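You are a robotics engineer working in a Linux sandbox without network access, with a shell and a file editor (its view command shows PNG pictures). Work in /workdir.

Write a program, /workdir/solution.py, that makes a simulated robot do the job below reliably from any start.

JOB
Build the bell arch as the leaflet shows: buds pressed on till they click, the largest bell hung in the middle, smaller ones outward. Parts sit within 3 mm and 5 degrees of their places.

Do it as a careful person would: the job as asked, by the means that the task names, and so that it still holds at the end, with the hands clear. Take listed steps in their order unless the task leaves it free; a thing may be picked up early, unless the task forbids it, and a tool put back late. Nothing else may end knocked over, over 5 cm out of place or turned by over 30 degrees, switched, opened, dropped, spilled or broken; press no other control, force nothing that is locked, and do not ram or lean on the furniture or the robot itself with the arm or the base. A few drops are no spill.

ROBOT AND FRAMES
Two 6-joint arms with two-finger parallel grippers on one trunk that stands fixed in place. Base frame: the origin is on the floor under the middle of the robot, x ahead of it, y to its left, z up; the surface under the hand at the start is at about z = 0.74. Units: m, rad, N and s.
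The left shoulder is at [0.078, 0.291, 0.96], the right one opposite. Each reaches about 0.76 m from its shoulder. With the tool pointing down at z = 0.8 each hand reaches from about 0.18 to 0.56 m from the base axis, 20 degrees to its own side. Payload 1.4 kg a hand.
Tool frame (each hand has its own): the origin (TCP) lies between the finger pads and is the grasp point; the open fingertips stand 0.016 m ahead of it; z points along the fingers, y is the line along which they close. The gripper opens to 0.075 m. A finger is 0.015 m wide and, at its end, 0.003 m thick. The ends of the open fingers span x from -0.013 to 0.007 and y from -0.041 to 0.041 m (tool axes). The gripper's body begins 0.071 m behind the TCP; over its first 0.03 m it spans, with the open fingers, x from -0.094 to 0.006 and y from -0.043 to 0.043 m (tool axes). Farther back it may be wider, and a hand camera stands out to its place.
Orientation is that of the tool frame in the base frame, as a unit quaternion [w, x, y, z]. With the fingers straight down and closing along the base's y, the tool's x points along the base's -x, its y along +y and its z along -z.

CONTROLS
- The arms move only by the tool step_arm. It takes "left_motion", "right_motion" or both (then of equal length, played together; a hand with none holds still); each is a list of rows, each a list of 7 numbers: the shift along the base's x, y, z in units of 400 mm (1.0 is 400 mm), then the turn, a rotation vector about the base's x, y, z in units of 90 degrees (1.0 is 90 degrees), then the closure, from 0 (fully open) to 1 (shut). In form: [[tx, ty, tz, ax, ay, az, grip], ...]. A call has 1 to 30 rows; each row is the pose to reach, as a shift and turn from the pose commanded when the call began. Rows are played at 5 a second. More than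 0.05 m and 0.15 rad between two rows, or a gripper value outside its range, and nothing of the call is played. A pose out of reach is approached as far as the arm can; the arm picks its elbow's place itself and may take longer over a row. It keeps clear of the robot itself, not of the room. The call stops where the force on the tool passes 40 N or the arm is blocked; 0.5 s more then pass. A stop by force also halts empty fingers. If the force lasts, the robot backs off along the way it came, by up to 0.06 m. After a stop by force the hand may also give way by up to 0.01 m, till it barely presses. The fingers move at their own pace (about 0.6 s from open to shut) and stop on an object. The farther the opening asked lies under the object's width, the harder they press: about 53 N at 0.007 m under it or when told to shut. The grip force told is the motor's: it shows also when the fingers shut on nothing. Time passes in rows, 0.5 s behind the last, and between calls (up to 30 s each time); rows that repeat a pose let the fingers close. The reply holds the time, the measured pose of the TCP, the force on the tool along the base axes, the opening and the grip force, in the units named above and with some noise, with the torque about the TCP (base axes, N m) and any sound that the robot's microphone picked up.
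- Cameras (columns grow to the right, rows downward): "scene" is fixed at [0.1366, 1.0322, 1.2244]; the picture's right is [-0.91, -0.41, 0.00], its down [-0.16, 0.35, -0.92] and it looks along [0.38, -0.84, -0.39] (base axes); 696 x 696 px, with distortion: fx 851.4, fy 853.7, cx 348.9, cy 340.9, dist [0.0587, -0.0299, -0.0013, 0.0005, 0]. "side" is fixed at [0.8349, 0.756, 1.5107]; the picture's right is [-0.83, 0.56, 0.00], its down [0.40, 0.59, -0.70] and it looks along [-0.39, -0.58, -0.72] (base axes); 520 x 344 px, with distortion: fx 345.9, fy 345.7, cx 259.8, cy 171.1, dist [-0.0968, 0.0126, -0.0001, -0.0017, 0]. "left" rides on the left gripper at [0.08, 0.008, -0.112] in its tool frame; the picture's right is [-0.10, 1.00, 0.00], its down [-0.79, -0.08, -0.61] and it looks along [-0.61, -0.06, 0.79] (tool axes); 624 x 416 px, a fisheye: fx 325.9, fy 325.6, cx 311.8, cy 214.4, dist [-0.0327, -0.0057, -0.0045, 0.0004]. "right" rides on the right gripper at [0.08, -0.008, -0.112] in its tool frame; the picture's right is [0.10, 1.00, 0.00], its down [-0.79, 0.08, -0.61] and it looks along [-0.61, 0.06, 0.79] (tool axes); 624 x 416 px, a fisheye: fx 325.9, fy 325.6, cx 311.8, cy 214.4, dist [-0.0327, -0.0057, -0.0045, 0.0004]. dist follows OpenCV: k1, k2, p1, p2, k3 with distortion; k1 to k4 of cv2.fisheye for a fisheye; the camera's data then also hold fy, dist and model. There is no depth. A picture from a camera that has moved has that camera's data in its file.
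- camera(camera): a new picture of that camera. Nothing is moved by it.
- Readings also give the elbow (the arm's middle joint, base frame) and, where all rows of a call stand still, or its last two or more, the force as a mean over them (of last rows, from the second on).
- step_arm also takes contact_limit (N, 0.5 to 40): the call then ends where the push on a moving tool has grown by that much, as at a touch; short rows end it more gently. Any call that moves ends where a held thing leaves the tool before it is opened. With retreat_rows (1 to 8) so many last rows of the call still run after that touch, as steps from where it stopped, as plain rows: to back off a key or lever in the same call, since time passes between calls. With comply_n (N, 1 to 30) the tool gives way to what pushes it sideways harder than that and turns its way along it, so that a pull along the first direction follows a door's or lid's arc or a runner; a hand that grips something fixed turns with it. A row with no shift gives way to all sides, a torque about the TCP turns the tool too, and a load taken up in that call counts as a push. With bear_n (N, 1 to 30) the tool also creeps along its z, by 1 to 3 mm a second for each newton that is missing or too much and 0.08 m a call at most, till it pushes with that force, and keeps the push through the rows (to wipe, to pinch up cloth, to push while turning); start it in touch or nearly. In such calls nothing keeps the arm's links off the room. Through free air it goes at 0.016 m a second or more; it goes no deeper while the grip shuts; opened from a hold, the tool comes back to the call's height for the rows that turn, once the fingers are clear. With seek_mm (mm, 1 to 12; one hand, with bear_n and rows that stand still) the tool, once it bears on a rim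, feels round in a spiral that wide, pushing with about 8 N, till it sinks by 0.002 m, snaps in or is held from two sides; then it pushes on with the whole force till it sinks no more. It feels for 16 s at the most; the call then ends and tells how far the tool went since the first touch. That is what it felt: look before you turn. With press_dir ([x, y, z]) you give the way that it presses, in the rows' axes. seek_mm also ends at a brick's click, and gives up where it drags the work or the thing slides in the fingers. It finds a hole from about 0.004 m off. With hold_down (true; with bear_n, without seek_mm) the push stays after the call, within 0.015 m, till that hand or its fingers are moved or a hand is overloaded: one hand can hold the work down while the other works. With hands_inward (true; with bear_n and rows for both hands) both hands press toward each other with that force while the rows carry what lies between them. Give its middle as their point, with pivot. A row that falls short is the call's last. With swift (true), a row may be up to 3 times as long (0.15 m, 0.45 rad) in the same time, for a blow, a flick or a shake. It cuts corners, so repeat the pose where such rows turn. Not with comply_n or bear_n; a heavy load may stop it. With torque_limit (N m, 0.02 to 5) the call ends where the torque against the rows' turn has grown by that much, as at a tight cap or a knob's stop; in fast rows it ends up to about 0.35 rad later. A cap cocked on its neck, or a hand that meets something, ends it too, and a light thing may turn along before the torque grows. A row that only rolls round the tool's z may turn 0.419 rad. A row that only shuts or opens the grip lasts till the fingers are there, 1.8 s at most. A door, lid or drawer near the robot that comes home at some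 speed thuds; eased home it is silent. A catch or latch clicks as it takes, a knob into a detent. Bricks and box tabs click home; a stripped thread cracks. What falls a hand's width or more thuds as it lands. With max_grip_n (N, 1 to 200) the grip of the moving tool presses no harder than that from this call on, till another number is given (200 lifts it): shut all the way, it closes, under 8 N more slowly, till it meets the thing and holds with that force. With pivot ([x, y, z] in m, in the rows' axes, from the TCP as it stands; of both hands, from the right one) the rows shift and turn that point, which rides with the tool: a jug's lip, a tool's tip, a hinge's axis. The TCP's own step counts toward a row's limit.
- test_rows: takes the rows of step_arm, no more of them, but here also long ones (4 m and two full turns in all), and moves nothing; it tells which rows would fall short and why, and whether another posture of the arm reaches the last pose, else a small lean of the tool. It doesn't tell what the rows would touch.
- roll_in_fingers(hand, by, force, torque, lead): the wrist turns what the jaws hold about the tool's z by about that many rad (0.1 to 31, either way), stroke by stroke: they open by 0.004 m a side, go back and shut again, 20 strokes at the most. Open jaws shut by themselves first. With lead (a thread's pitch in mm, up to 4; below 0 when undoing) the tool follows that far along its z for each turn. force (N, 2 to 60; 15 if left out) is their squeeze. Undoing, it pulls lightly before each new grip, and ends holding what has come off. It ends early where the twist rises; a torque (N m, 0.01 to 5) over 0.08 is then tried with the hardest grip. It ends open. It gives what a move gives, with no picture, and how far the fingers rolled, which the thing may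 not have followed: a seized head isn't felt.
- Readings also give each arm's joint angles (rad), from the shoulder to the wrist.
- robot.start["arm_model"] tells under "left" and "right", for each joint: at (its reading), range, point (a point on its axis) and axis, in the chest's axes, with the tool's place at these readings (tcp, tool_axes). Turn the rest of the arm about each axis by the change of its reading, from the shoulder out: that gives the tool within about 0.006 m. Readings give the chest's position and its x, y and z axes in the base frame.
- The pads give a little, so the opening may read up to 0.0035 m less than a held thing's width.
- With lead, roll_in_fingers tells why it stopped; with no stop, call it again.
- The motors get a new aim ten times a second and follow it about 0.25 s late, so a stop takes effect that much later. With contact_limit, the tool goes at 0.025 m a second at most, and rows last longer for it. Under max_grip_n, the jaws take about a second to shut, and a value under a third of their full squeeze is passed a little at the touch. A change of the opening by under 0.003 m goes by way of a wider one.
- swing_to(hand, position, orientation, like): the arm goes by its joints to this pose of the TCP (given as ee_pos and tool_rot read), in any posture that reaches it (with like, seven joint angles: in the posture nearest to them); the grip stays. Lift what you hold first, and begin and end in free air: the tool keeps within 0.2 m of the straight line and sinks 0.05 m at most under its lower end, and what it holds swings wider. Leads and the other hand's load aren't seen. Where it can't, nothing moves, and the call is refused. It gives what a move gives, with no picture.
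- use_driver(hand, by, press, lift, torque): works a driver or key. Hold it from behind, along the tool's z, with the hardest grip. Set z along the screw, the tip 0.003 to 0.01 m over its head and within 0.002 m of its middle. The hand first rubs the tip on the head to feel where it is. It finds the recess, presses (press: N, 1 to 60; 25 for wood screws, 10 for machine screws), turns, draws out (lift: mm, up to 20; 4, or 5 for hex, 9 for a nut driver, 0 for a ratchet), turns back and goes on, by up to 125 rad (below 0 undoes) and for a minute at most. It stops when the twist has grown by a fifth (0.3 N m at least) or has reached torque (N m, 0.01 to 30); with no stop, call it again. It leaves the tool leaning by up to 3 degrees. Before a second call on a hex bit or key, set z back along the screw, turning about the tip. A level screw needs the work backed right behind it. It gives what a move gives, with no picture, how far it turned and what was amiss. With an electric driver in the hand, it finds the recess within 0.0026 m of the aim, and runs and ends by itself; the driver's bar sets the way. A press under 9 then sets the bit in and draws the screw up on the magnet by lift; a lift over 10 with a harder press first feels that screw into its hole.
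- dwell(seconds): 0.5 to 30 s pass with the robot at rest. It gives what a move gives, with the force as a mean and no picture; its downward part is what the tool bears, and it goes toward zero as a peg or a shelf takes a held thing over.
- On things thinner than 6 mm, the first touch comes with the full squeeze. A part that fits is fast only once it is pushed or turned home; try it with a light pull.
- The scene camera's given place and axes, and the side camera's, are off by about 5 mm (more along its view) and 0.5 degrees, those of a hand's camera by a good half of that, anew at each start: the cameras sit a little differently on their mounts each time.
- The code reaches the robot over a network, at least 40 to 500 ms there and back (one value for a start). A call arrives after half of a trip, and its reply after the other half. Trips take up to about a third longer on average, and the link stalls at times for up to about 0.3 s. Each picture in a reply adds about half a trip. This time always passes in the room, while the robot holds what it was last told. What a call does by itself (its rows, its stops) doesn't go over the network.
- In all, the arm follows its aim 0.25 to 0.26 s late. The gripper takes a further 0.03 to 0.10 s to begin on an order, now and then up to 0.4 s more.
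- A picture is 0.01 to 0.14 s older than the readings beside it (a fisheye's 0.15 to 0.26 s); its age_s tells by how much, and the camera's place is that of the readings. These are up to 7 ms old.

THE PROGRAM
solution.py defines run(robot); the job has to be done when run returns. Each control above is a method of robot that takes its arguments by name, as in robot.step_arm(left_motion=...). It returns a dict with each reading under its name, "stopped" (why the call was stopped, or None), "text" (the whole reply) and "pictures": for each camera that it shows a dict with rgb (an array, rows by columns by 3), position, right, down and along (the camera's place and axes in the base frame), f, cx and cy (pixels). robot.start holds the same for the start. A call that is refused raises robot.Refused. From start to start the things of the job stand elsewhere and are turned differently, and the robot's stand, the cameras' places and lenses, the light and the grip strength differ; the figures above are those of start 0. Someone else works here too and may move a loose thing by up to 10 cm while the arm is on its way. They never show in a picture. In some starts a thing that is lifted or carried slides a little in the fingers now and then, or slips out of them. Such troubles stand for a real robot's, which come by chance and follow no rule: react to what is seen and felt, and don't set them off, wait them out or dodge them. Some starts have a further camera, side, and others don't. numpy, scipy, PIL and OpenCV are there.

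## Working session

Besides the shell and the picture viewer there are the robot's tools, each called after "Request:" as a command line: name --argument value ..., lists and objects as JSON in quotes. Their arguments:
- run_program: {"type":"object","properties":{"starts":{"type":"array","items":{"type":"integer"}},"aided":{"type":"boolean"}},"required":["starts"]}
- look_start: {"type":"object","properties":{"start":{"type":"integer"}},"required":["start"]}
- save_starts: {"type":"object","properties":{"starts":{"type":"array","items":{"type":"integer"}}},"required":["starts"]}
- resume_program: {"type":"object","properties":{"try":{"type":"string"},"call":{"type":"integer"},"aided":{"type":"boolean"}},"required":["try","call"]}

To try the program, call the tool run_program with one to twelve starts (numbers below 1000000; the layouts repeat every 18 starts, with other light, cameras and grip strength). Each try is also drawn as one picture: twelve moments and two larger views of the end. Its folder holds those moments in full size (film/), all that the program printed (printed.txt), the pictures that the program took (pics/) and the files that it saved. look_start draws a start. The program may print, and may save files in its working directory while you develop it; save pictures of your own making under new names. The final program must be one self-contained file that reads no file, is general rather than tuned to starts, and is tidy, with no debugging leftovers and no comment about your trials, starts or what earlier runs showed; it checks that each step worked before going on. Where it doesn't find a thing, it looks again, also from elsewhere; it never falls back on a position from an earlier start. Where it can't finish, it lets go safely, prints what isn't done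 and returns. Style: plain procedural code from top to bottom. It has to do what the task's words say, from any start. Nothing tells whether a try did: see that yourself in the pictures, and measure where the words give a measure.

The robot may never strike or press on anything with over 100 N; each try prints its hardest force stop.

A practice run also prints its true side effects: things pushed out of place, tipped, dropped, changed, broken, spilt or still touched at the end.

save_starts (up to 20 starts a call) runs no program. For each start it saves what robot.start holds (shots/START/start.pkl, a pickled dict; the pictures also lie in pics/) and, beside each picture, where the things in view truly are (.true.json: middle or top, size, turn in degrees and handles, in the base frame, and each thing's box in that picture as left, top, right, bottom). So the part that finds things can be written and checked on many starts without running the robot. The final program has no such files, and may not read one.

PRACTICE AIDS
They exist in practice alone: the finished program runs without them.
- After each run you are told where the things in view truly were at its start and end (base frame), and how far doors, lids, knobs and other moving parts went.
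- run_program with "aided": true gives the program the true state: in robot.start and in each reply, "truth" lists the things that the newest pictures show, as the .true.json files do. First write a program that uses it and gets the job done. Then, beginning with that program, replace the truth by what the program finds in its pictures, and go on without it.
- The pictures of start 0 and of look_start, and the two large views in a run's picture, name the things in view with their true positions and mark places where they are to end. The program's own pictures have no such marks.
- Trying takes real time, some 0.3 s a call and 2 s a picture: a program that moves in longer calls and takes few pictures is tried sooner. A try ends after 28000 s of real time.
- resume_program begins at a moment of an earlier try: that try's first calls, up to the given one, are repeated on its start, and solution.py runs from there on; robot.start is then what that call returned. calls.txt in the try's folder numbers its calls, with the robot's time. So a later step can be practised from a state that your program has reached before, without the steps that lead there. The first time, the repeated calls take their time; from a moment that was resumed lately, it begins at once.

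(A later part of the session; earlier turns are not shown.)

```bash
cd /workdir; cat src/60_look.py src/65_find.py
```

```text
# ---------------------------------------------------------------- looking, and finding the arms' errors

def other_arm(job, arm):
    return job.arms[HANDS[1 - HANDS.index(arm.hand)]]


def finger_places(mount, opening):
    return [inverse(mount) @ frame(p=(0, side * opening / 2, 0)) for side in (1, -1)]


def hand_view(job, arm, picture):
    """A hand's picture with the camera's true pose, the fingers that screen it, and the other arm masked out."""
    view = make_view(picture, arm.cast)
    view.update(hand=arm.hand, read=arm.read, side=arm.side, opening=arm.opening, T=pose(arm) @ arm.mount)
    view["fingers"] = list(zip((job.shapes["finger_a"], job.shapes["finger_b"]), finger_places(arm.mount, arm.opening)))
    other = other_arm(job, arm)
    centres, radii = arm_balls(other, posture(other)[None], other.opening)
    mask = view["usable"].astype(np.uint8)
    for centre, radius in zip(apply(inverse(view["T"]), centres[0]), radii):
        if centre[2] > 0:
            size = 1.15 * picture["f"] * (radius + 0.008) / np.linalg.norm(centre)
            cv2.circle(mask, tuple(project(view["lens"], centre).astype(int).tolist()), int(size), 0, -1)
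    view["usable"] = mask > 0
    for shape, T in view["fingers"]:
        cv2.fillConvexPoly(mask, cv2.convexHull(project(view["lens"], apply(T, shape["edges"][:, :3])).astype(np.int32)), 0)
    view["clear"] = cv2.erode(mask, np.ones((7, 7), np.uint8)) > 0
    return view


def take_view(job, arm):
    return hand_view(job, arm, job.robot.camera(camera=arm.hand)["pictures"][arm.hand])


def calibrate_mount(job, arm, views):
    """Where the camera sits on the hand, from the outline of the fingers."""
    targets = [(view, shape, []) for view in views for shape, _ in view["fingers"]]
    found = fit(targets, lambda x: [T for view in views for T in finger_places(nudged(arm.mount, x), view["opening"])],
                [0.003] * 3 + [0.005] * 3, reaches=(18, 8, 4, 2, 2), guesses=400)
    arm.mount = nudged(arm.mount, found["x"])
    for view in views:
        view["fingers"] = [(shape, T) for (shape, _), T in zip(view["fingers"], finger_places(arm.mount, view["opening"]))]


GROUND_LOW, GROUND_CELL, GROUND_CELLS = np.array([0.1, -0.6]), 0.004, (190, 390)


def ground_points(height):
    x, y = GROUND_LOW[:, None, None] + GROUND_CELL * np.indices(GROUND_CELLS)
    return np.stack([x, y, np.broadcast_to(height, x.shape)], -1)


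def votes(views, points, value):
    """The mean of value(view) at these points over the views that show them, nearer views counting more, and its weight."""
    total, weight = np.zeros(points.shape[:-1]), np.zeros(points.shape[:-1])
    for view in views:
        pixels = pixels_of(view, points)
        share = pick(view["clear"], pixels) * np.minimum(0.4 / np.linalg.norm(points - view["T"][:3, 3], axis=-1), 1.0) ** 3
        total, weight = total + share * pick(value(view), pixels), weight + share
    return total / (weight + 0.05), weight


def best_rectangles(image, half, yaws, border=0.02):
    """For each yaw, the score and place of the rectangle that stands out most from its border in a ground map."""
    reach = int((np.hypot(*half) + border) / GROUND_CELL) + 2
    cells = np.moveaxis(np.indices((2 * reach + 1,) * 2) - reach, 0, -1) * GROUND_CELL
    results = []
    for yaw in yaws:
        out = (np.abs(cells @ turn(2, yaw)[:2, :2]) - half).max(-1)
        inside, ring = out < 0, (out >= 0) & (out < border)
        score = cv2.filter2D(image.astype(np.float32), -1, (inside / inside.sum() - ring / ring.sum()).astype(np.float32),
                             borderType=cv2.BORDER_CONSTANT)
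        spot = np.array(np.unravel_index(np.argmax(score), score.shape))
        results.append((score.max(), *(GROUND_LOW + GROUND_CELL * spot), yaw))
    return sorted(results, reverse=True)


def calibrate_arms(job, views):
    """The board's place and both arms' errors, from the outline of the felt in all views."""
    felt, _ = votes(views, ground_points(FELT_TOP), lambda view: view["stuff"][..., FELT])
    _, x0, y0, yaw0 = best_rectangles(felt, np.array(FELT_HALF) * MM, np.arange(-30, 31, 3) * DEG, 0.04)[0]

    def arms(x):
        return {hand: with_errors(job.arms[hand], errors) for hand, errors in zip(HANDS, x[3:].reshape(2, -1))}

    def cameras(arms):
        return np.array([tool_pose(arm.base, link_angles(arm, view["read"], view["side"])) @ arm.mount
                         for view in views for arm in [arms[view["hand"]]]])

    def board(x):
        return flat_frame(x0 + x[0], y0 + x[1], FELT_TOP, yaw0 + x[2])

    targets = [(view, job.shapes["board"], view["fingers"]) for view in views]
    found = fit(targets, lambda x: inverse(cameras(arms(x))) @ board(x), 0.3 * np.r_[0.03, 0.03, 0.1, ERROR_SPREAD, ERROR_SPREAD],
                reaches=(60, 40, 20, 10, 5, 3), spacing=8.0)
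    job.arms, job.board = arms(found["x"]), board(found["x"])
    for view, T in zip(views, cameras(job.arms)):
        view["T"] = T
    return found["match"]


# ---------------------------------------------------------------- finding the things

KIT = {"plinth": 1, "lintel": 1, "post": 2, "bud": 2, "large": 1, "medium": 2, "small": 2, "tiny": 2}
MIDDLE = {"plinth": 20, "lintel": 15, "post": 80, "bud": 15, "large": 18, "medium": 15, "small": 13, "tiny": 11, "leaflet": 0}


def new_thing(kind, T):
    return SimpleNamespace(kind=kind, T=T, placed=False, match=0.0, moves=0)


def things_of(job, kind):
    return [thing for thing in job.things if thing.kind == kind]


def others(job, *some):
    return [thing for thing in job.things if not any(thing is one for one in some)]


def middle_of(thing):
    return apply(thing.T, MIDDLE[thing.kind] * MM * UP)


def on_board(job, points, margin=0.0):
    return np.all(np.abs(apply(inverse(job.board), points)[..., :2]) < np.array(FELT_HALF) * MM + 0.005 + margin, -1)


def ground_height(job, points):
    height = np.where(on_board(job, points), FELT_TOP, TABLE_TOP)
    for plinth in things_of(job, "plinth"):
        over = np.all(np.abs(apply(inverse(plinth.T), points)[..., :2]) < np.array(PLINTH_TOP) * MM / 2, -1)
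        height = np.where(over, plinth.T[2, 3] + 0.035, height)
    return height


def screens(job, view, thing):
    """The fingers, the robot's stand and the other things, in the camera's frame."""
    back = inverse(view["T"])
    return view["fingers"] + [(job.shapes["stand"], back)] + [(job.shapes[other.kind], back @ other.T) for other in others(job, thing)]


def best_views(views, point, count):
    """Near views from differing directions that have this point in their clear part."""
    showing, chosen = [view for view in views if pick(view["clear"], pixels_of(view, point))], []

    def cost(view):
        ray = view["T"][:3, 3] - point
        likeness = max([unit(ray) @ unit(other["T"][:3, 3] - point) for other in chosen] + [0.8])
        return np.linalg.norm(ray) + likeness

    while showing and len(chosen) < count:
        chosen.append(showing.pop(int(np.argmin([cost(view) for view in showing]))))
    return chosen


def match_shape(job, thing, T, views, spread, reaches=(8, 4, 2), guesses=0, spacing=3.0, pivot=None):
    """Fit a thing's pose to some views, starting from T and turning about pivot or its middle. Each view's aim may be a little off."""
    pivot = MIDDLE[thing.kind] * MM * UP if pivot is None else pivot
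    backs = [inverse(view["T"]) for view in views]
    wobble = [0.003] * 2 * len(views) if len(views) > 1 else []

    def place(x):
        moved, aims = nudged(T, x, pivot), np.r_[x[6:], 0, 0].reshape(-1, 2)
        return [frame(turn(0, a) @ turn(1, b)) @ back @ moved for back, (a, b) in zip(backs, aims)]

    targets = [(view, job.shapes[thing.kind], screens(job, view, thing)) for view in views]
    found = fit(targets, place, np.r_[spread, wobble], reaches=reaches, guesses=guesses, spacing=spacing)
    return dict(found, T=nudged(T, found["x"], pivot), kind=thing.kind)


def best_match(tries):
    return max(tries, key=lambda found: found["match"], default=None)


def find_leaflet(job, views):
    points = ground_points(TABLE_TOP + 0.01)
    paper, _ = votes(views, points, lambda view: (1 - view["stuff"][..., WOOD]) * (view["rgb"][..., 2] > 0.6 * np.percentile(view["rgb"][..., 2], 97)))
    paper *= ~on_board(job, points, 0.01) & (points[..., 0] > job.board[0, 3]) & on_board(job, points, 0.25)
    front = (paper > 0.3) * (np.cumsum(paper > 0.3, 0) * GROUND_CELL < 0.05)
    leaflet, tries = new_thing("leaflet", None), []
    for _, x, y, yaw in best_rectangles(front, np.array([0.025, LEAFLET[0] * MM / 2]), np.arange(-30, 31, 5) * DEG, 0.05)[:4]:
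        T = flat_frame(x, y, TABLE_TOP, yaw) @ frame(p=(-0.025, 0, 0))
        facing = [view for view in views if view["T"][0, 3] < T[0, 3]]
        tries.append(match_shape(job, leaflet, T, facing, [0.03, 0.04, 1e-4, 1e-4, 1e-4, 0.1], (40, 20, 8, 4), 300, 8.0))
    leaflet.T = max(tries, key=lambda found: found["match"] * found["count"])["T"]
    job.things.append(leaflet)


def find_long_thing(job, views, kind):
    """The plinth or the lintel, from a bar of rosewood in the ground map."""
    half, height, stances = {"plinth": ((0.056, 0.2), 0.778, [frame()]),
                             "lintel": ((0.016, 0.19), 0.778, [frame(p=(0, 0, 0.006)), frame(turn(1, np.pi / 2), (-0.011, 0, 0.011))])}[kind]
    points = ground_points(height)
    wood, _ = votes(views, points, lambda view: view["rosewood"])
    for other in job.things:
        if other.kind in ("plinth", "leaflet"):
            local, shape = apply(inverse(other.T), points)[..., :2], job.shapes[other.kind]
            wood[np.all((local > shape["low"][:2]) & (local < shape["high"][:2]), -1)] = 0
    thing, tries = new_thing(kind, None), []
    for _, x, y, yaw in best_rectangles(wood, np.array(half), np.arange(0, 180, 3) * DEG, 0.015)[:2]:
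        near = sorted(views, key=lambda view: np.linalg.norm(view["T"][:2, 3] - (x - 0.1, y)))[:7]
        for T in (flat_frame(x, y, FELT_TOP, yaw + flip) @ stance for flip in (0, np.pi) for stance in stances):
            spread = [0.008, 0.01, 0.004] + list(0.04 * np.abs(T[:3, 0]) + 0.04 * np.abs(T[:3, 1]) + 0.03 * UP)
            tries.append(match_shape(job, thing, T, near, spread, (14, 8, 4, 2), 200, 5.0))
    for shift in 0.007 * circle(1, 4)[0]:
        T = best_match(tries)["T"] @ frame(p=shift)
        tries.append(match_shape(job, thing, T, near, [0.003] * 3 + [0.01] * 3, (4, 3, 2), 0, 5.0))
    if best_match(tries)["match"] > 0.4:
        add_thing(job, best_match(tries))


def without_known_wood(job, view):
    """The view with the wooden things that are known already taken out of its clear part."""
    wood = np.zeros(view["clear"].shape, np.uint8)
    for thing in things_of(job, "plinth") + things_of(job, "lintel") + things_of(job, "post"):
        skin = job.shapes[thing.kind]["skin"]
        for piece in (skin[np.abs(skin[:, 1] - y) < 0.06] for y in np.unique(np.round(skin[:, 1], 1))):
            cv2.fillConvexPoly(wood, cv2.convexHull(pixels_of(view, apply(thing.T, piece)).astype(np.int32)), 1)
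    return dict(view, clear=view["clear"] & ((wood == 0) | (view["stuff"][..., BRASS] > 0.5)))


def find_standing_posts(job, views):
    """Posts on their pegs, from slim columns of rosewood."""
    points = np.array([ground_points(height) for height in (0.795, 0.82, 0.845)])
    wood = votes([without_known_wood(job, view) for view in views], points, lambda view: view["rosewood"])[0]
    column = np.sort([cv2.GaussianBlur(layer, (0, 0), 1.5) - 0.8 * cv2.blur(layer, (15, 15)) for layer in wood], 0)[:2].mean(0)
    column *= on_board(job, points[0], 0.3)
    for _ in range(8):
        spot = points[0][np.unravel_index(np.argmax(column), column.shape)]
        column[np.linalg.norm(points[0] - spot, axis=-1) < 0.025] = 0
        T = flat_frame(*spot[:2], ground_height(job, spot), 0.0)
        near = best_views(views, apply(T, 0.08 * UP), 4)
        if near and "post" in missing(job):
            found = match_shape(job, new_thing("post", None), T, near, resting_spread(T, 0.008), (12, 6, 3, 2), 100)
            if found["match"] > 0.45 and found["count"] > 60:
                add_thing(job, found)


def stances_of(kind):
    """Ways in which a small thing may stand, lie or lean, with a cost for the rarer ones."""
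    lying = 105 if kind in BELLS else 90
    step = 5 if kind == "post" else 15
    tilts = [(0, 0.0)] + [(tilt, 0.25) for tilt in (35, 50, 65, 78, 130)] + [(lying, 0.0)]
    turns = [(turn(2, yaw) @ turn(1, tilt * DEG), cost) for tilt, cost in tilts for yaw in np.arange(0, 360 if tilt else 1, step) * DEG]
    return np.array([R for R, _ in turns]), np.array([cost for _, cost in turns])


def rough_poses(job, views, kind, eye, ray):
    """The poses with their brass on this ray whose volume the views fill best with the right colour."""
    shape, (R, cost) = job.shapes[kind], stances_of(kind)
    brass = (np.mean(POST_BAND) if kind == "post" else MIDDLE[kind] + 2) * MM * UP
    above = ((brass - shape["skin"]) @ R[:, 2].T).max(0)
    poses, costs = [], []
    for ground in (TABLE_TOP, FELT_TOP, FELT_TOP + 0.035):
        spot = eye + ray * ((ground + above - eye[2]) / ray[2])[:, None]
        spot += (0.011 if kind == "post" else 0.0) * unit(ray * [1, 1, 0]) * np.abs(R[:, 2, 2:])
        beside = spot[:, None] + 0.012 * circle(1, 4)[0]
        keep = np.any(np.abs(ground_height(job, beside) - ground) < 0.01, 1)
        poses.append(frame(R, spot - R @ brass)[keep])
        costs.append(cost[keep])
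    poses, costs = np.concatenate(poses), np.concatenate(costs)
    if not len(poses):
        return []
    points = shape["core"] @ poses[:, :3, :3].transpose(0, 2, 1) + poses[:, None, :3, 3]
    if kind == "post":
        flanks = points + 0.022 * unit(np.cross(poses[:, None, :3, 2], ray)) * np.sign(shape["core"][:, :1])
        score = (votes(views, points, lambda view: view["rosewood"])[0] - votes(views, flanks, lambda view: view["rosewood"])[0]).mean(1)
    else:
        filled, weight = votes(views, points, lambda view: view["stuff"][..., BRASS])
        score = ((2 * filled - 1) * np.minimum(weight / 0.2, 1)).mean(1)
    score, standing = score - 0.3 * costs, poses[:, 2, 2] > 0.99
    best = [np.flatnonzero(group)[np.argmax(score[group])] for group in (standing, ~standing & (costs == 0), costs > 0) if group.any()]
    return [(score[k] * shape["area"], kind, poses[k]) for k in best if score[k] > 0.05]


def resting_spread(T, shift, yaw=0.2):
    """How far a resting thing's pose may be off: one that stands can hardly tilt."""
    tilt = 0.008 if T[2, 2] > 0.99 else 0.12
    return [shift, shift, 0.002, tilt, tilt, yaw]


def settled_match(job, thing, T, views, shift, reaches, guesses):
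    """Fit a thing that rests on something. Poses in which it could not rest by itself count for less."""
    found = match_shape(job, thing, T, views, resting_spread(T, shift), reaches, guesses)
    T = found["T"]
    if 0.95 < T[2, 2] < 0.995:
        upright = nudged(T, np.r_[0, 0, 0, np.cross(T[:3, 2], UP)], MIDDLE[thing.kind] * MM * UP)
        return best_match([dict(found, match=found["match"] - 0.05), match_shape(job, thing, upright, views, resting_spread(upright, shift), reaches)])
    return dict(found, match=found["match"] - 0.04 * (not (T[2, 2] > 0.99 or -0.35 < T[2, 2] < 0.1)))


def polish(job, thing, found, views):
    """Try a bell's ring in all directions, or a post slid along itself, and keep the best."""
    if thing.kind in BELLS:
        return best_match([settled_match(job, thing, found["T"] @ frame(turn(2, yaw)), views, 0.002, (4, 2, 2), 0) for yaw in np.arange(0, 180, 30) * DEG])
    slid = [found["T"] @ frame(p=by * UP) for by in (-0.006, 0, 0.006) if thing.kind == "post" and found["T"][2, 2] < 0.95]
    return best_match([found] + [settled_match(job, thing, T, views, 0.005, (16, 8, 4, 2), 200) for T in slid])


def identify(job, views, view, pixel, kinds):
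    """The small thing that best explains a patch of brass at this pixel, or None."""
    eye, ray = view["T"][:3, 3], view["T"][:3, :3] @ pixel_ray(view["lens"], pixel)
    spot = eye + ray * (FELT_TOP + 0.01 - eye[2]) / ray[2]
    near = [view] + [other for other in best_views(views, spot, 4) if other is not view][:3]
    rough = sorted((guess for kind in kinds for guess in rough_poses(job, near, kind, eye, ray)), key=lambda guess: -guess[0])
    rough = [guess for guess in rough if guess[1] != "post"][:7] + [guess for guess in rough if guess[1] == "post"]
    tries = [settled_match(job, new_thing(kind, None), T, near, 0.005, (10, 5, 3, 2), 100) for _, kind, T in rough]
    tries = sorted((found for found in tries if found["count"] > (80 if found["kind"] == "post" else 25)), key=lambda found: -found["match"])
    return best_match([polish(job, new_thing(found["kind"], None), found, near) if found["match"] > 0.25 else found for found in tries[:2]])


def brass_patches(job, view):
    """Middles and sizes (square mm) of the patches of brass that may lie on the table."""
    count, _, stats, middles = cv2.connectedComponentsWithStats(((view["stuff"][..., BRASS] > 0.5) & view["clear"]).astype(np.uint8))
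    for pixel, area in zip(middles[1:], stats[1:, cv2.CC_STAT_AREA]):
        ray = view["T"][:3, :3] @ pixel_ray(view["lens"], pixel)
        distance = (FELT_TOP + 0.01 - view["T"][2, 3]) / min(ray[2], -1e-3)
        size = area * (distance / view["lens"]["f"] / MM) ** 2
        spot = view["T"][:3, 3] + distance * ray
        if area > 12 and 50 < size < 4000 and distance < 0.75 and on_board(job, spot, 0.3):
            yield distance, pixel, spot


def explained(job, view, spot):
    """Whether a known thing lies on the way from the camera to this spot."""
    point = apply(inverse(view["T"]), spot)[None]
    return any(hidden(point * (1.0 if thing.kind == "leaflet" else 1.12), job.shapes[thing.kind], inverse(view["T"]) @ thing.T, 1)[0]
               for thing in job.things if thing.kind != "plinth")


def missing(job):
    return [kind for kind, count in KIT.items() if len(things_of(job, kind)) < count]


def add_thing(job, found):
    """Take a fit for a thing, unless it lies where another is, in the plinth or in the print of the leaflet."""
    thing = new_thing(found["kind"], found["T"])
    thing.match = found["match"]
    apart = all(np.linalg.norm(middle_of(other) - middle_of(thing)) > 0.02 for other in job.things)
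    buried = any(gaps(apply(thing.T, job.shapes[thing.kind]["core"])[None], 0.0, solids_of(plinth))[0] < -0.007 for plinth in things_of(job, "plinth"))
    x, y, z = apply(inverse(things_of(job, "leaflet")[0].T), middle_of(thing)) / MM
    printed = abs(y) < LEAFLET[0] / 2 and x > z * LEAFLET[1] / LEAFLET[2] - 6
    if apart and not buried and not printed and thing.kind in missing(job):
        job.things.append(thing)


def find_things(job, views):
    """Add to the known things those of the missing ones that these views show."""
    for kind in ("plinth", "lintel"):
        if kind in missing(job):
            find_long_thing(job, views, kind)
    if "post" in missing(job):
        find_standing_posts(job, views)
    views = [without_known_wood(job, view) for view in views]
    patches = sorted(((*patch, view) for view in views for patch in brass_patches(job, view)), key=lambda patch: patch[0])
    doubtful = []
    for _, pixel, spot, view in patches:
        if set(missing(job)) - {"plinth", "lintel"} and not explained(job, view, spot):
            found = identify(job, views, view, pixel, list(KIT)[2:])
            if found and found["match"] > 0.5:
                add_thing(job, found)
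            elif found and found["match"] > (0.3 if found["kind"] == "post" else 0.38):
                doubtful.append(found)
    for found in sorted(doubtful, key=lambda found: -found["match"]):
        add_thing(job, found)
```

```bash
cd /workdir; cat src/70_plan.py src/75_search.py
```

```text
# ---------------------------------------------------------------- choosing grips and places

def blocks_of(kind):
    """Boxes and cylinders (middle, half sizes; in mm) that enclose a thing."""
    if kind in BELLS:
        radius, height = BELLS[kind]
        body = height - BELL_HEAD
        return [((0, 0, 0.1 * body), (radius, 0.1 * body)), ((0, 0, 0.35 * body), (0.83 * radius, 0.15 * body)),
                ((0, 0, 0.7 * body), (0.7 * radius, 0.2 * body)), ((0, 0, height - 13), (2, 11.3, 13))]
    return {"post": [((0, 0, 10), (7, 10)), ((0, 0, 82), (14.5, 63)), ((0, 0, 162), (5, 17))],
            "bud": [((0, 0, 14), (11, 14)), ((0, 0, 34), (6, 7))],
            "plinth": [((0, 0, 6.5), (50, 195, 6.5)), ((0, 0, 24), (44, 188, 11))],
            "lintel": [((0, 0, 11), (11, 185, 11)), ((6, 0, 33), (4, 134, 11)), ((6, 0, 52), (4, 30, 11))]
            + [((-30, k * HOOK_PITCH, 12.5), (20, 2, 5)) for k in range(-3, 4)],
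            "leaflet": [((20, 0, 149), (20, LEAFLET[0] / 2, 149))]}[kind]


def solids_of(thing):
    """A thing's blocks, grown by a margin that is wider round what topples easily."""
    T = thing.T @ frame(turn(1, np.arctan2(LEAFLET[1], LEAFLET[2]))) if thing.kind == "leaflet" else thing.T
    shaky = thing.kind == "post" and not thing.placed and T[2, 2] > 0.5
    margin = 0.008 if shaky else 0.004 if thing.kind == "leaflet" else 0.0 if thing.placed or thing.kind == "plinth" else 0.002
    return [solid(T, np.array(middle) * MM, np.array(half) * MM, margin) for middle, half in blocks_of(thing.kind)]


def ground_solids(job):
    blocks = [((0, 0, -9), (FELT_HALF[0] + 5, FELT_HALF[1] + 5, 9))]
    for x, y, length, width, height in (RIB, (*CUP[:3], *CUP[2:4])):
        blocks += [((x, side * y, height / 2), (length / 2, width / 2, height / 2)) for side in (-1, 1)]
    return ([solid(job.board, np.array(middle) * MM, np.array(half) * MM) for middle, half in blocks]
            + [solid(frame(), (0.6, 0, TABLE_TOP - 0.05), (0.6, 1.5, 0.05))])


def obstacles(job, arm, *ignored):
    return fixed_solids(arm.hand) + [part for thing in others(job, *ignored) for part in solids_of(thing)]


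def new_grip(name, point, widths, tilt, headings, cost, depth=9.0, force=200.0):
    """A way to hold a thing: tool poses in its frame, all alike by the thing's symmetry."""
    R = tool_axes(np.array(headings) * DEG, tilt * DEG)
    return SimpleNamespace(name=name, tilt=tilt, widths=np.array(widths) * MM, gap=(widths[1] + 15) * MM, cost=cost, force=force,
                           point=np.array(point) * MM, poses=frame(R, (point - R @ (-1.0, 0, depth)) * MM))


def grips_of(kind):
    round_about, sideways = np.arange(0, 360, 10), [*range(-135, -35, 7), *range(44, 150, 7)]
    if kind == "post":
        return ([new_grip("pin", (0, 0, 160), (6, 13), tilt, round_about, abs(tilt - 15) / 120 + 0.3 * (tilt < -20))
                 for tilt in (-65, -58, -52, -47, -43, -30, -15, 0, 10, 20, 27, 40, 50)]
                + [new_grip("belly", (0, 0, 48), (21, 31), tilt, round_about, 0.7, 10.0) for tilt in sideways])
    if kind == "bud":
        return ([new_grip("base", (0, 0, 13.5), (17, 25), tilt, round_about, abs(tilt - 30) / 100, 9.5) for tilt in range(-20, 60, 10)]
                + [new_grip("side", (0, 0, 10), (17, 25), tilt, round_about, 0.6, 11.0) for tilt in sideways])
    if kind == "lintel":
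        return ([new_grip("crest", (6.3, 0, 45), (4, 11), tilt, [heading], 0.1 + abs(tilt) / 200, 5)
                 for heading in (90, -90) for tilt in (-15, 0, 15, 30)]
                + [new_grip("hooks", (-35, side * HOOK_PITCH / 2, 11), (43, 50), tilt, [heading], abs(tilt - best) / 100)
                   for side in (-1, 1) for heading, best, tilts in ((0, 35, (20, 28, 35, 42, 50)), (180, 10, (0, 8, 16, 24))) for tilt in tilts])
    radius, height = BELLS[kind]
    ring, body = height - RING_RADIUS - RING_WIRE, height - BELL_HEAD
    return ([new_grip("ring", (0, 0, ring), (18, 26), tilt, (0, 180), abs(tilt - 35) / 150, 7, 20.0) for tilt in range(-20, 50, 10)]
            + [new_grip("skirt", (0, 0, 0.5 * body), (1.3 * radius - 3, 2 * radius + 3), tilt, (heading, heading + 180),
                        0.55 + abs(wrap(heading, 180)) / 300, 11.5, 20.0)
               for tilt in [-20, 0, 15, 30] + sideways for heading in range(0, 180, 15)])


def clear_of_palm(grip, shape):
    """Whether a thing held like this stays clear of the gripper's body."""
    points = apply(inverse(grip.poses[0]), shape["skin"])
    return (np.linalg.norm(points[:, None] - HAND_BALLS[:, :3], axis=-1) - HAND_BALLS[:, 3]).min() > 0.005


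def usable_grips(shapes):
    return {kind: [grip for grip in grips_of(kind) if clear_of_palm(grip, shapes[kind])] for kind in STEPS}


def rate(job, arm, ways, openings, solids):
    """A mark for each row of tool poses: higher with more room for the joints and the hand, -inf where it will not do."""
    q = solve_joints(arm.base, ways)
    joints = joint_room(arm, q).min(1)
    marks = 0.5 * np.minimum(joints / 0.25, 1) - 0.1 * np.abs(q[..., 4:]).sum(2).max(1) - 2 * np.maximum(STRETCHED - q[:, 0, 2], 0)
    valid, least = np.flatnonzero(joints > 0.03), np.full(len(ways), 0.012)
    for stage in range(ways.shape[1]):
        centres, radii = arm_balls(arm, q[valid, stage], openings[valid])
        above = gaps(centres, radii - 0.003 * (radii < 0.0037) + 0.006 * (radii > 0.015), ground_solids(job)) > 0.001
        valid, centres = valid[above], centres[above]
        as_read = arm_balls(SimpleNamespace(base=arm_base(arm.hand)), q[valid, stage] - arm.offsets, openings[valid])
        least[valid] = np.min([least[valid], gaps(centres, radii, solids), gaps(*as_read, fixed_solids(arm.hand)) - 0.006], 0)
        valid = valid[least[valid] > 0.001]
    marks = np.where(np.isin(np.arange(len(ways)), valid), marks + least / 0.012, -np.inf)
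    for hand, T in job.refused:
        if hand == arm.hand:
            marks -= 0.6 * (np.abs(ways[:, 0] - T)[:, :3].max(1) @ (1, 1, 1, 10) < 0.7)
    return marks


def best_of(job, marks_of, tools):
    """The best mark that either arm has for any of these tool poses, with that arm and pose."""
    options = [(marks.max(), arm, tools[np.argmax(marks)]) for arm in job.arms.values() for marks in [marks_of(arm)]]
    return max(options, key=lambda option: option[0])


def backed(T, by=0.045):
    return T @ frame(p=(0, 0, -by))


def new_spot(T, approach, pitches=(0,), pivot=(0.0, 0.0, 0.0), **more):
    """Where a thing lies or is to go, the shifts that it comes by, and how far it may be pitched about pivot when let go."""
    return SimpleNamespace(**dict(dict(T=T, approach=np.array(approach), pitches=pitches, pivot=pivot, goal=False, cost=0.0), **more))


def pitched(job, kind, spot, tools, pitch):
    """Tool poses turned about their own y through the spot's pivot; a thing set down like that keeps its height."""
    pivot = apply(spot.T, spot.pivot)
    R = rotation(tools[:, :3, 1] * pitch * DEG)
    lift = 0.0 if spot.goal else job.shapes[kind]["spots"][:, 0].max() * abs(np.sin(pitch * DEG))
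    return frame(R @ tools[:, :3, :3], pivot + lift * UP + (R @ (tools[:, :3, 3] - pivot)[..., None])[..., 0])


def in_sight(arm, tools, point):
    """The angle by which a point lies inside the picture of the hand's camera, for an array of tool poses."""
    x, y, z = ((inverse(tools) @ np.r_[point, 1])[:, :3] - arm.mount[:3, 3]).T
    return np.minimum(25 * DEG - np.abs(np.arctan2(-x, z) - 26 * DEG), 45 * DEG - np.arctan2(np.abs(y), z))


def choices(job, thing, spot):
    """For each hand and grip in turn: the risk of using it at this spot, and the best tool pose and pitch."""
    grips = job.grips[thing.kind]
    owner = np.concatenate([[k] * len(grip.poses) for k, grip in enumerate(grips)] * len(spot.pitches))
    plain = spot.T @ np.concatenate([grip.poses for grip in grips])
    tools, pitches = np.concatenate([pitched(job, thing.kind, spot, plain, pitch) for pitch in spot.pitches]), np.repeat(spot.pitches, len(plain))
    names, openings, costs = (np.array([getattr(grip, key) for grip in grips])[owner] for key in ("name", "gap", "cost"))
    found = SimpleNamespace(spot=spot, risks=np.full(2 * len(grips), np.inf), tools=np.zeros((2 * len(grips), 4, 4)), pitches=np.zeros(2 * len(grips)))
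    upright = (tools[:, 2, 2] < -0.45) & (np.abs(tools[:, 2, 1]) < 0.45)
    for first, arm in zip((0, len(grips)), job.arms.values()):
        sight = in_sight(arm, tools, apply(spot.T, spot.pivot))
        steep = unit((tools @ arm.mount)[:, :3, 3] - spot.T[:3, 3])[:, 2]
        useful = (names != "crest") & (sight > 0) if spot.goal else upright
        for name in set(names[useful]):
            some = np.flatnonzero(useful & (names == name))
            own = solids_of(SimpleNamespace(kind="lintel", T=spot.T, placed=True))[:3] if name == "hooks" else []
            ways = np.stack([tools[some], backed(tools[some])] + [shifted(tools[some], by) for by in spot.approach], 1)
            marks = rate(job, arm, ways, openings[some], obstacles(job, arm, thing) + own) - np.abs(pitches[some]) / 60 - spot.cost - costs[some]
            marks -= spot.goal * (np.maximum(0.4 - 3 * sight[some], 0) + (thing.kind == "post") * np.maximum(1.0 - 4 * steep[some], 0) + 0.2 * (name == "side"))
            order = np.argsort(marks)[np.isfinite(np.sort(marks))]
            keys = first + owner[some[order]]
            found.risks[keys], found.tools[keys], found.pitches[keys] = np.exp(-2 * marks[order]), tools[some[order]], pitches[some[order]]
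    return found


def lying_at(T):
    """The spot from which a thing is lifted: straight up, or a little toward the robot if it does not stand."""
    return new_spot(T, [0.035 * UP - 0.012 * X_AXIS * (T[2, 2] < 0.9)])


def add_rim_grips(job, bell):
    """For a lying bell that the usual grips can hardly reach: add the best pinches on its rim, a little askew if need be."""
    if choices(job, bell, lying_at(bell.T)).risks.min() < 1.5:
        return
    R = np.array([tool_axes(yaw * DEG, tilt * DEG, roll * DEG) for yaw in range(-90, 91, 4) for tilt in range(20, 62, 2) for roll in range(-35, 36, 7)])
    R, radius = R[np.abs(R[:, :, 1] @ bell.T[:3, 2]) < 0.35], BELLS[bell.kind][0]
    tools = frame(R, apply(bell.T, 0.004 * UP) + 0.002 * UP - R @ (-0.001, 0, 0.0115))
    ways = np.stack([tools, backed(tools), shifted(tools, lying_at(bell.T).approach[0])], 1)
    for arm in job.arms.values():
        marks = rate(job, arm, ways, np.full(len(R), (2 * radius + 18) * MM), obstacles(job, arm, bell)) - 2 * np.abs(R[:, :, 1] @ bell.T[:3, 2])
        slants = np.round(R[:, 2, 1] / 0.12)
        for k in {np.argmax(np.where(slants == slant, marks, -np.inf)) for slant in np.unique(slants[np.isfinite(marks)])}:
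            grip = new_grip("rim", (0, 0, 4), (1.5 * radius, 2 * radius + 3), 0, [0], 0.7, force=20.0)
            grip.poses = frame(turn(2, [0, np.pi])) @ inverse(bell.T) @ tools[k]
            job.grips[bell.kind].append(grip)


def in_socket(plinth, slot):
    return plinth @ frame(p=np.array([SOCKET_X, slot * SPAN, 35 - ENTRY["post"]]) * MM)


def places_of(job, kind):
    """The places of this kind of part in the arch, by their slots."""
    plinth = things_of(job, "plinth")[0].T
    shoulders = {post.slot: apply(post.T, SHOULDER * MM * UP) for post in things_of(job, "post") if post.placed}
    if kind == "post":
        spots = [new_spot(in_socket(plinth, slot), [0.026 * UP, 0.05 * UP], slot=slot) for slot in (-1, 1)]
    elif kind == "lintel":
        span = shoulders[1] - shoulders[-1]
        axes = np.array([unit(np.cross(span, UP)), unit(span), np.cross(unit(np.cross(span, UP)), unit(span))]).T
        spots = [new_spot(frame(axes, shoulders[-1] + span / 2), [0.047 * UP], slot=0)]
    elif kind == "bud":
        spots = [new_spot(frame(plinth[:3, :3], shoulders[slot] + BAR[1] * MM * UP), [0.027 * UP], slot=slot) for slot in (-1, 1)]
    else:
        lintel, ring = things_of(job, "lintel")[0].T, (BELLS[kind][1] - 2 * RING_WIRE) * MM * UP
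        axes, number = turn(2, yaw_of(lintel)), list(BELLS).index(kind)
        spots = [new_spot(frame(axes, apply(lintel, np.array([HOOK[2][0], slot * HOOK_PITCH, HUNG_RING]) * MM) - ring),
                          np.array([(0, 0, 5), (-4, 0, 9.5), (-17, 0, 11.4), (-25, 0, 11.4)]) * MM @ axes.T, (0, -12, 12, -24, 24, -34, 34), ring, slot=slot)
                 for slot in sorted({-number, number})]
    return {spot.slot: SimpleNamespace(**dict(vars(spot), goal=True)) for spot in spots}


def goals_of(job, kind):
    taken = [thing.slot for thing in things_of(job, kind) if thing.placed]
    return [spot for slot, spot in places_of(job, kind).items() if slot not in taken]


def resting_spots(job, thing, near):
    """Free places on the felt or the plinth to put a thing down, those in the open and close to near first."""
    kind, skin = thing.kind, job.shapes[thing.kind]["skin"]
    plinth = things_of(job, "plinth")[0]
    places = [apply(job.board, (x, y, 0)) for x in np.arange(-0.12, 0.13, 0.04) for y in np.arange(-0.39, 0.4, 0.06)]
    places += [apply(plinth.T, (x, y, 0.035)) for x in (-0.022, 0.0) for y in (-0.1, -0.05, 0, 0.05, 0.1) if not job.reserved]
    if kind == "lintel":
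        turns = [turn(2, yaw_of(plinth.T) + (yaw + flip) * DEG) for yaw in (0, 22, -22) for flip in (0, 180)]
    else:
        standing = range(0, 180, 30) if kind in BELLS else [0]
        lying = turn(1, (105 if kind in BELLS else 90) * DEG)
        rolled = turn(2, np.arctan2(thing.T[2, 1], -thing.T[2, 0]) * (kind in BELLS and thing.T[2, 2] < 0.5))
        turns = [turn(2, yaw * DEG) for yaw in standing] + [turn(2, yaw * DEG) @ lying @ rolled for yaw in range(0, 360, 30)]
    tipped = np.array([0, -0.4, 0.4, -0.75, 0.75, -1, 1]) * STEADY_TILT.get(kind, 0)
    around = [part for other in others(job, thing, plinth) for part in solids_of(other)] + fixed_solids("left") + job.reserved
    room = gaps(np.array(places)[:, None] + 0.02 * UP, 0.0, around + solids_of(plinth), 0.08)
    for k in np.argsort(np.linalg.norm((places - near)[:, :2], axis=1) - 3 * room):
        place = places[k]
        solids = around + ground_solids(job)[1:-1] + solids_of(plinth) * bool(place[2] < FELT_TOP + 0.01)
        for R in turns:
            T = frame(R, place - R @ (MIDDLE[kind] * MM * UP) * [1, 1, 0] - (skin @ R[2]).min() * UP)
            points, stands = apply(T, skin), R[2, 2] > 0.9
            low = points[(points[:, 2] < place[2] + 0.002) & (np.linalg.norm(points - place, axis=1) < 0.07)]
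            level = np.all(np.abs(ground_height(job, low) - place[2]) < 0.005) and np.all(on_board(job, low, -0.012 if stands else -0.04))
            raised = points + np.maximum(place[2] + 0.008 - points[:, 2:], 0) * UP
            if level and (stands or place[2] < FELT_TOP + 0.01) and gaps(raised[None], 0.0, solids)[0] > 0.006:
                yield new_spot(shifted(T, 0.001 * UP), [0.025 * UP], np.unique(tipped * stands), cost=0.7 * (kind == "post") if stands else 0.2)


def safest_move(job, thing, take, goals, stops):
    """The first pick and place of the least risky way to a goal. stops lists the choices to leave and to retake at each resting place."""
    leaves = goals + [leave for leave, _ in stops]
    risks = np.array([leave.risks + 0.1 * np.linalg.norm((leave.spot.T - thing.T)[:3, 3]) for leave in leaves])
    retakes = np.array([retake.risks + 0.04 + 0.05 * thing.moves for _, retake in stops]).reshape(-1, risks.shape[1])
    after = np.r_[np.zeros(len(goals)), np.full(len(stops), np.inf)]
    for _ in range(4):
        after[len(goals):] = (retakes + (risks + after[:, None]).min(0)).min(1)
    total = take.risks + risks + after[:, None] + 100 * job.early * (after[:, None] == 0)
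    place, key = np.unravel_index(np.argmin(total), total.shape)
    hand, number = divmod(key, len(job.grips[thing.kind]))
    return SimpleNamespace(thing=thing, hand=HANDS[hand], grip=job.grips[thing.kind][number], take=take.tools[key], spot=leaves[place].spot,
                           leave=leaves[place].tools[key], pitch=leaves[place].pitches[key], risk=total[place, key])


def plan_route(job, thing, take, goals):
    """Weigh more and more resting places till a way is safe enough. Returns its first move, or None."""
    stops, move = [], safest_move(job, thing, take, goals, [])
    for spot in resting_spots(job, thing, 0.6 * goals[0].spot.T[:3, 3] + 0.4 * thing.T[:3, 3]):
        if move.risk < 0.45 + 0.005 * len(stops) or len(stops) > 500 or np.isinf(take.risks.min()):
            break
        stops.append((choices(job, thing, spot), choices(job, thing, lying_at(spot.T))))
        move = safest_move(job, thing, take, goals, stops)
    return move if move.risk < 100 else None


def plan_move(job, kind):
    """The next pick and place on the way of a part of this kind into the arch, or None."""
    options = [(thing, choices(job, thing, lying_at(thing.T)), [choices(job, thing, spot) for spot in goals_of(job, kind)])
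               for thing in things_of(job, kind) if not thing.placed]
    options.sort(key=lambda option: safest_move(job, *option, []).risk)
    return next(filter(None, (plan_route(job, *option) for option in options)), None)


def when_due(job, kind):
    """The job with the arch added as it will stand when this kind of part is next."""
    future = SimpleNamespace(**dict(vars(job), early=True, reserved=solids_of(things_of(job, "plinth")[0])))
    for earlier in STEPS[:STEPS.index(kind)]:
        future.things = [SimpleNamespace(kind=earlier, T=spot.T, placed=True, slot=spot.slot) for spot in goals_of(future, earlier)] + future.things
    return future


def plan_fetch(job):
    """A move that brings out early a part that the arch would shut in, or None."""
    for thing in (thing for thing in job.things if thing.kind in STEPS[2:] and not thing.placed and thing.moves < 2):
        future = when_due(job, thing.kind)
        take, later = (choices(world, thing, lying_at(thing.T)) for world in (job, future))
        if later.risks.min() > take.risks.min() + 0.25:
            move = plan_route(future, thing, take, [choices(future, thing, spot) for spot in goals_of(future, thing.kind)])
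            if move:
                return move
    return None


# ---------------------------------------------------------------- getting about, and searching

SURVEY = {"left": [(0.27, 0.20, 1.0, -15, 0), (0.45, 0.27, 0.99, -65, 8), (0.42, 0.36, 0.99, 0, 32), (0.40, 0.45, 0.99, 75, 10),
                   (0.36, 0.54, 0.99, -30, 10), (0.27, 0.44, 1.0, 10, 0), (0.22, 0.57, 0.99, 25, 0)],
          "right": [(0.27, -0.07, 0.99, 15, 0), (0.39, -0.08, 0.99, 75, 12), (0.42, -0.16, 0.99, 10, 30), (0.44, -0.22, 0.99, -60, 12),
                    (0.43, -0.40, 0.99, 55, 8), (0.28, -0.24, 1.0, -10, 0), (0.26, -0.4, 1.0, -5, 0)]}


def load_of(job, arm):
    if arm.held is None:
        return None
    skin = apply(arm.grasp, job.shapes[arm.held.kind]["skin"])
    return np.c_[skin, np.full(len(skin), 0.002)]


def travel(job, arm, T):
    """Take the tool to T on a clear way."""
    goal = solve_joints(arm.base, T)
    if joint_room(arm, goal) < 0:
        return False
    other = other_arm(job, arm)
    centres, radii = arm_balls(other, posture(other)[None], other.opening)
    solids = (obstacles(job, arm, arm.held) + ground_solids(job)
              + [solid(frame(), centre, (0, 0), radius + 0.015) for centre, radius in zip(centres[0], radii) if radius > 0.011])
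    for _ in range(2):
        corners = plan_path(arm, posture(arm), goal, solids, max(arm.opening, arm.asked), load_of(job, arm))
        if corners is None or play(job, arm, timed(arm, corners, 1.0 if arm.held is None else 0.6) + [goal]):
            return corners is not None
        if arm.held is not None:
            set_fingers(job, arm, 0.0)
            if not holds(arm):
                break
    return False


def park(job, arm):
    T = frame(tool_axes(SIDE[arm.hand] * 45 * DEG, 15 * DEG), (0.22, SIDE[arm.hand] * 0.49, 1.02))
    return np.linalg.norm((pose(arm) - T)[:3, 3]) < 0.03 or travel(job, arm, T)


def survey(job):
    """Pictures of the whole table from high enough to pass over everything."""
    views = []
    for hand in HANDS:
        arm = job.arms[hand]
        for x, y, z, yaw, tilt in SURVEY[hand]:
            q = solve_joints(arm_base(hand), frame(tool_axes(yaw * DEG, tilt * DEG), (x, y, z)))
            play(job, arm, timed(arm, [posture(arm), q]) + [q])
            views.append(take_view(job, arm))
    return views


def look_at(job, point, earlier, distance=0.27, thing=None):
    """A new picture of a point or a thing there, from where nothing hides it and unlike the earlier ones; None if there is no such place."""
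    R = np.array([tool_axes(yaw * DEG, tilt * DEG) for yaw in range(-105, 106, 15) for tilt in (-15, 0, 15, 30, 45)])
    rays, options = [unit(view["T"][:3, 3] - point) for view in earlier], []
    for arm in job.arms.values():
        tools = np.concatenate([frame(R, point - R @ (arm.mount[:3, 3] + far * unit((-forward, 0, 1))))
                                for far in (distance, 1.25 * distance, 1.6 * distance) for forward in (0.3, 0.55)])
        eyes = (tools @ arm.mount)[:, :3, 3]
        solids = obstacles(job, arm)
        marks = rate(job, arm, np.stack([tools, shifted(tools, -0.03 * UP)], 1), np.full(len(tools), FULL_OPENING), solids)
        sight = point + unit(eyes - point)[:, None] * np.arange(0.02 if thing else 0.05, distance, 0.008)[:, None]
        marks -= (gaps(sight, 0.0, obstacles(job, arm, thing)) < 0.008) + 3 * np.linalg.norm(eyes - point, axis=1) + 0.3 * np.linalg.norm(tools[:, :3, 3] - pose(arm)[:3, 3], axis=1)
        marks -= 3 * np.max([np.maximum(unit(eyes - point) @ ray, 0.7) for ray in rays] + [np.full(len(eyes), 0.7)], 0)
        marks[tools[:, 2, 3] < job.safe_height] = -np.inf
        options += [(marks[k], arm, tools[k]) for k in np.argsort(-marks)[:3] if np.isfinite(marks[k])]
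    for _, arm, T in sorted(options, key=lambda option: -option[0]):
        arm.asked = FULL_OPENING
        if park(job, other_arm(job, arm)) and travel(job, arm, T):
            return take_view(job, arm)
    return None


def search(job, kind, near=None):
    """Look for a missing thing of this kind: round the place where it was last, then all over the table."""
    job.safe_height = 1.0 if "plinth" in missing(job) else 0.975 if "post" in missing(job) else 0.86
    rounds = [] if near is None else [[near] * 2, [near + 0.09 * way for way in circle(1, 4)[0]]]
    rounds += [[apply(job.board, (x, y, 0)) for x in (-0.1, 0.2)] for y in (0, 0.2, -0.2, 0.4, -0.4, 0.55, -0.55)] * 2
    views, count = [], len(things_of(job, kind))
    for points in rounds:
        for point in points:
            view = look_at(job, np.r_[point[:2], FELT_TOP + 0.01], views[-4:])
            views += [view] if view else []
        find_things(job, views[-6:])
        if len(things_of(job, kind)) > count:
            break
    job.safe_height = 0.86
    return len(things_of(job, kind)) > count


def lose(job, thing):
    """Forget where a thing is, and search for it."""
    job.things = others(job, thing)
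    return search(job, thing.kind, middle_of(thing))
```

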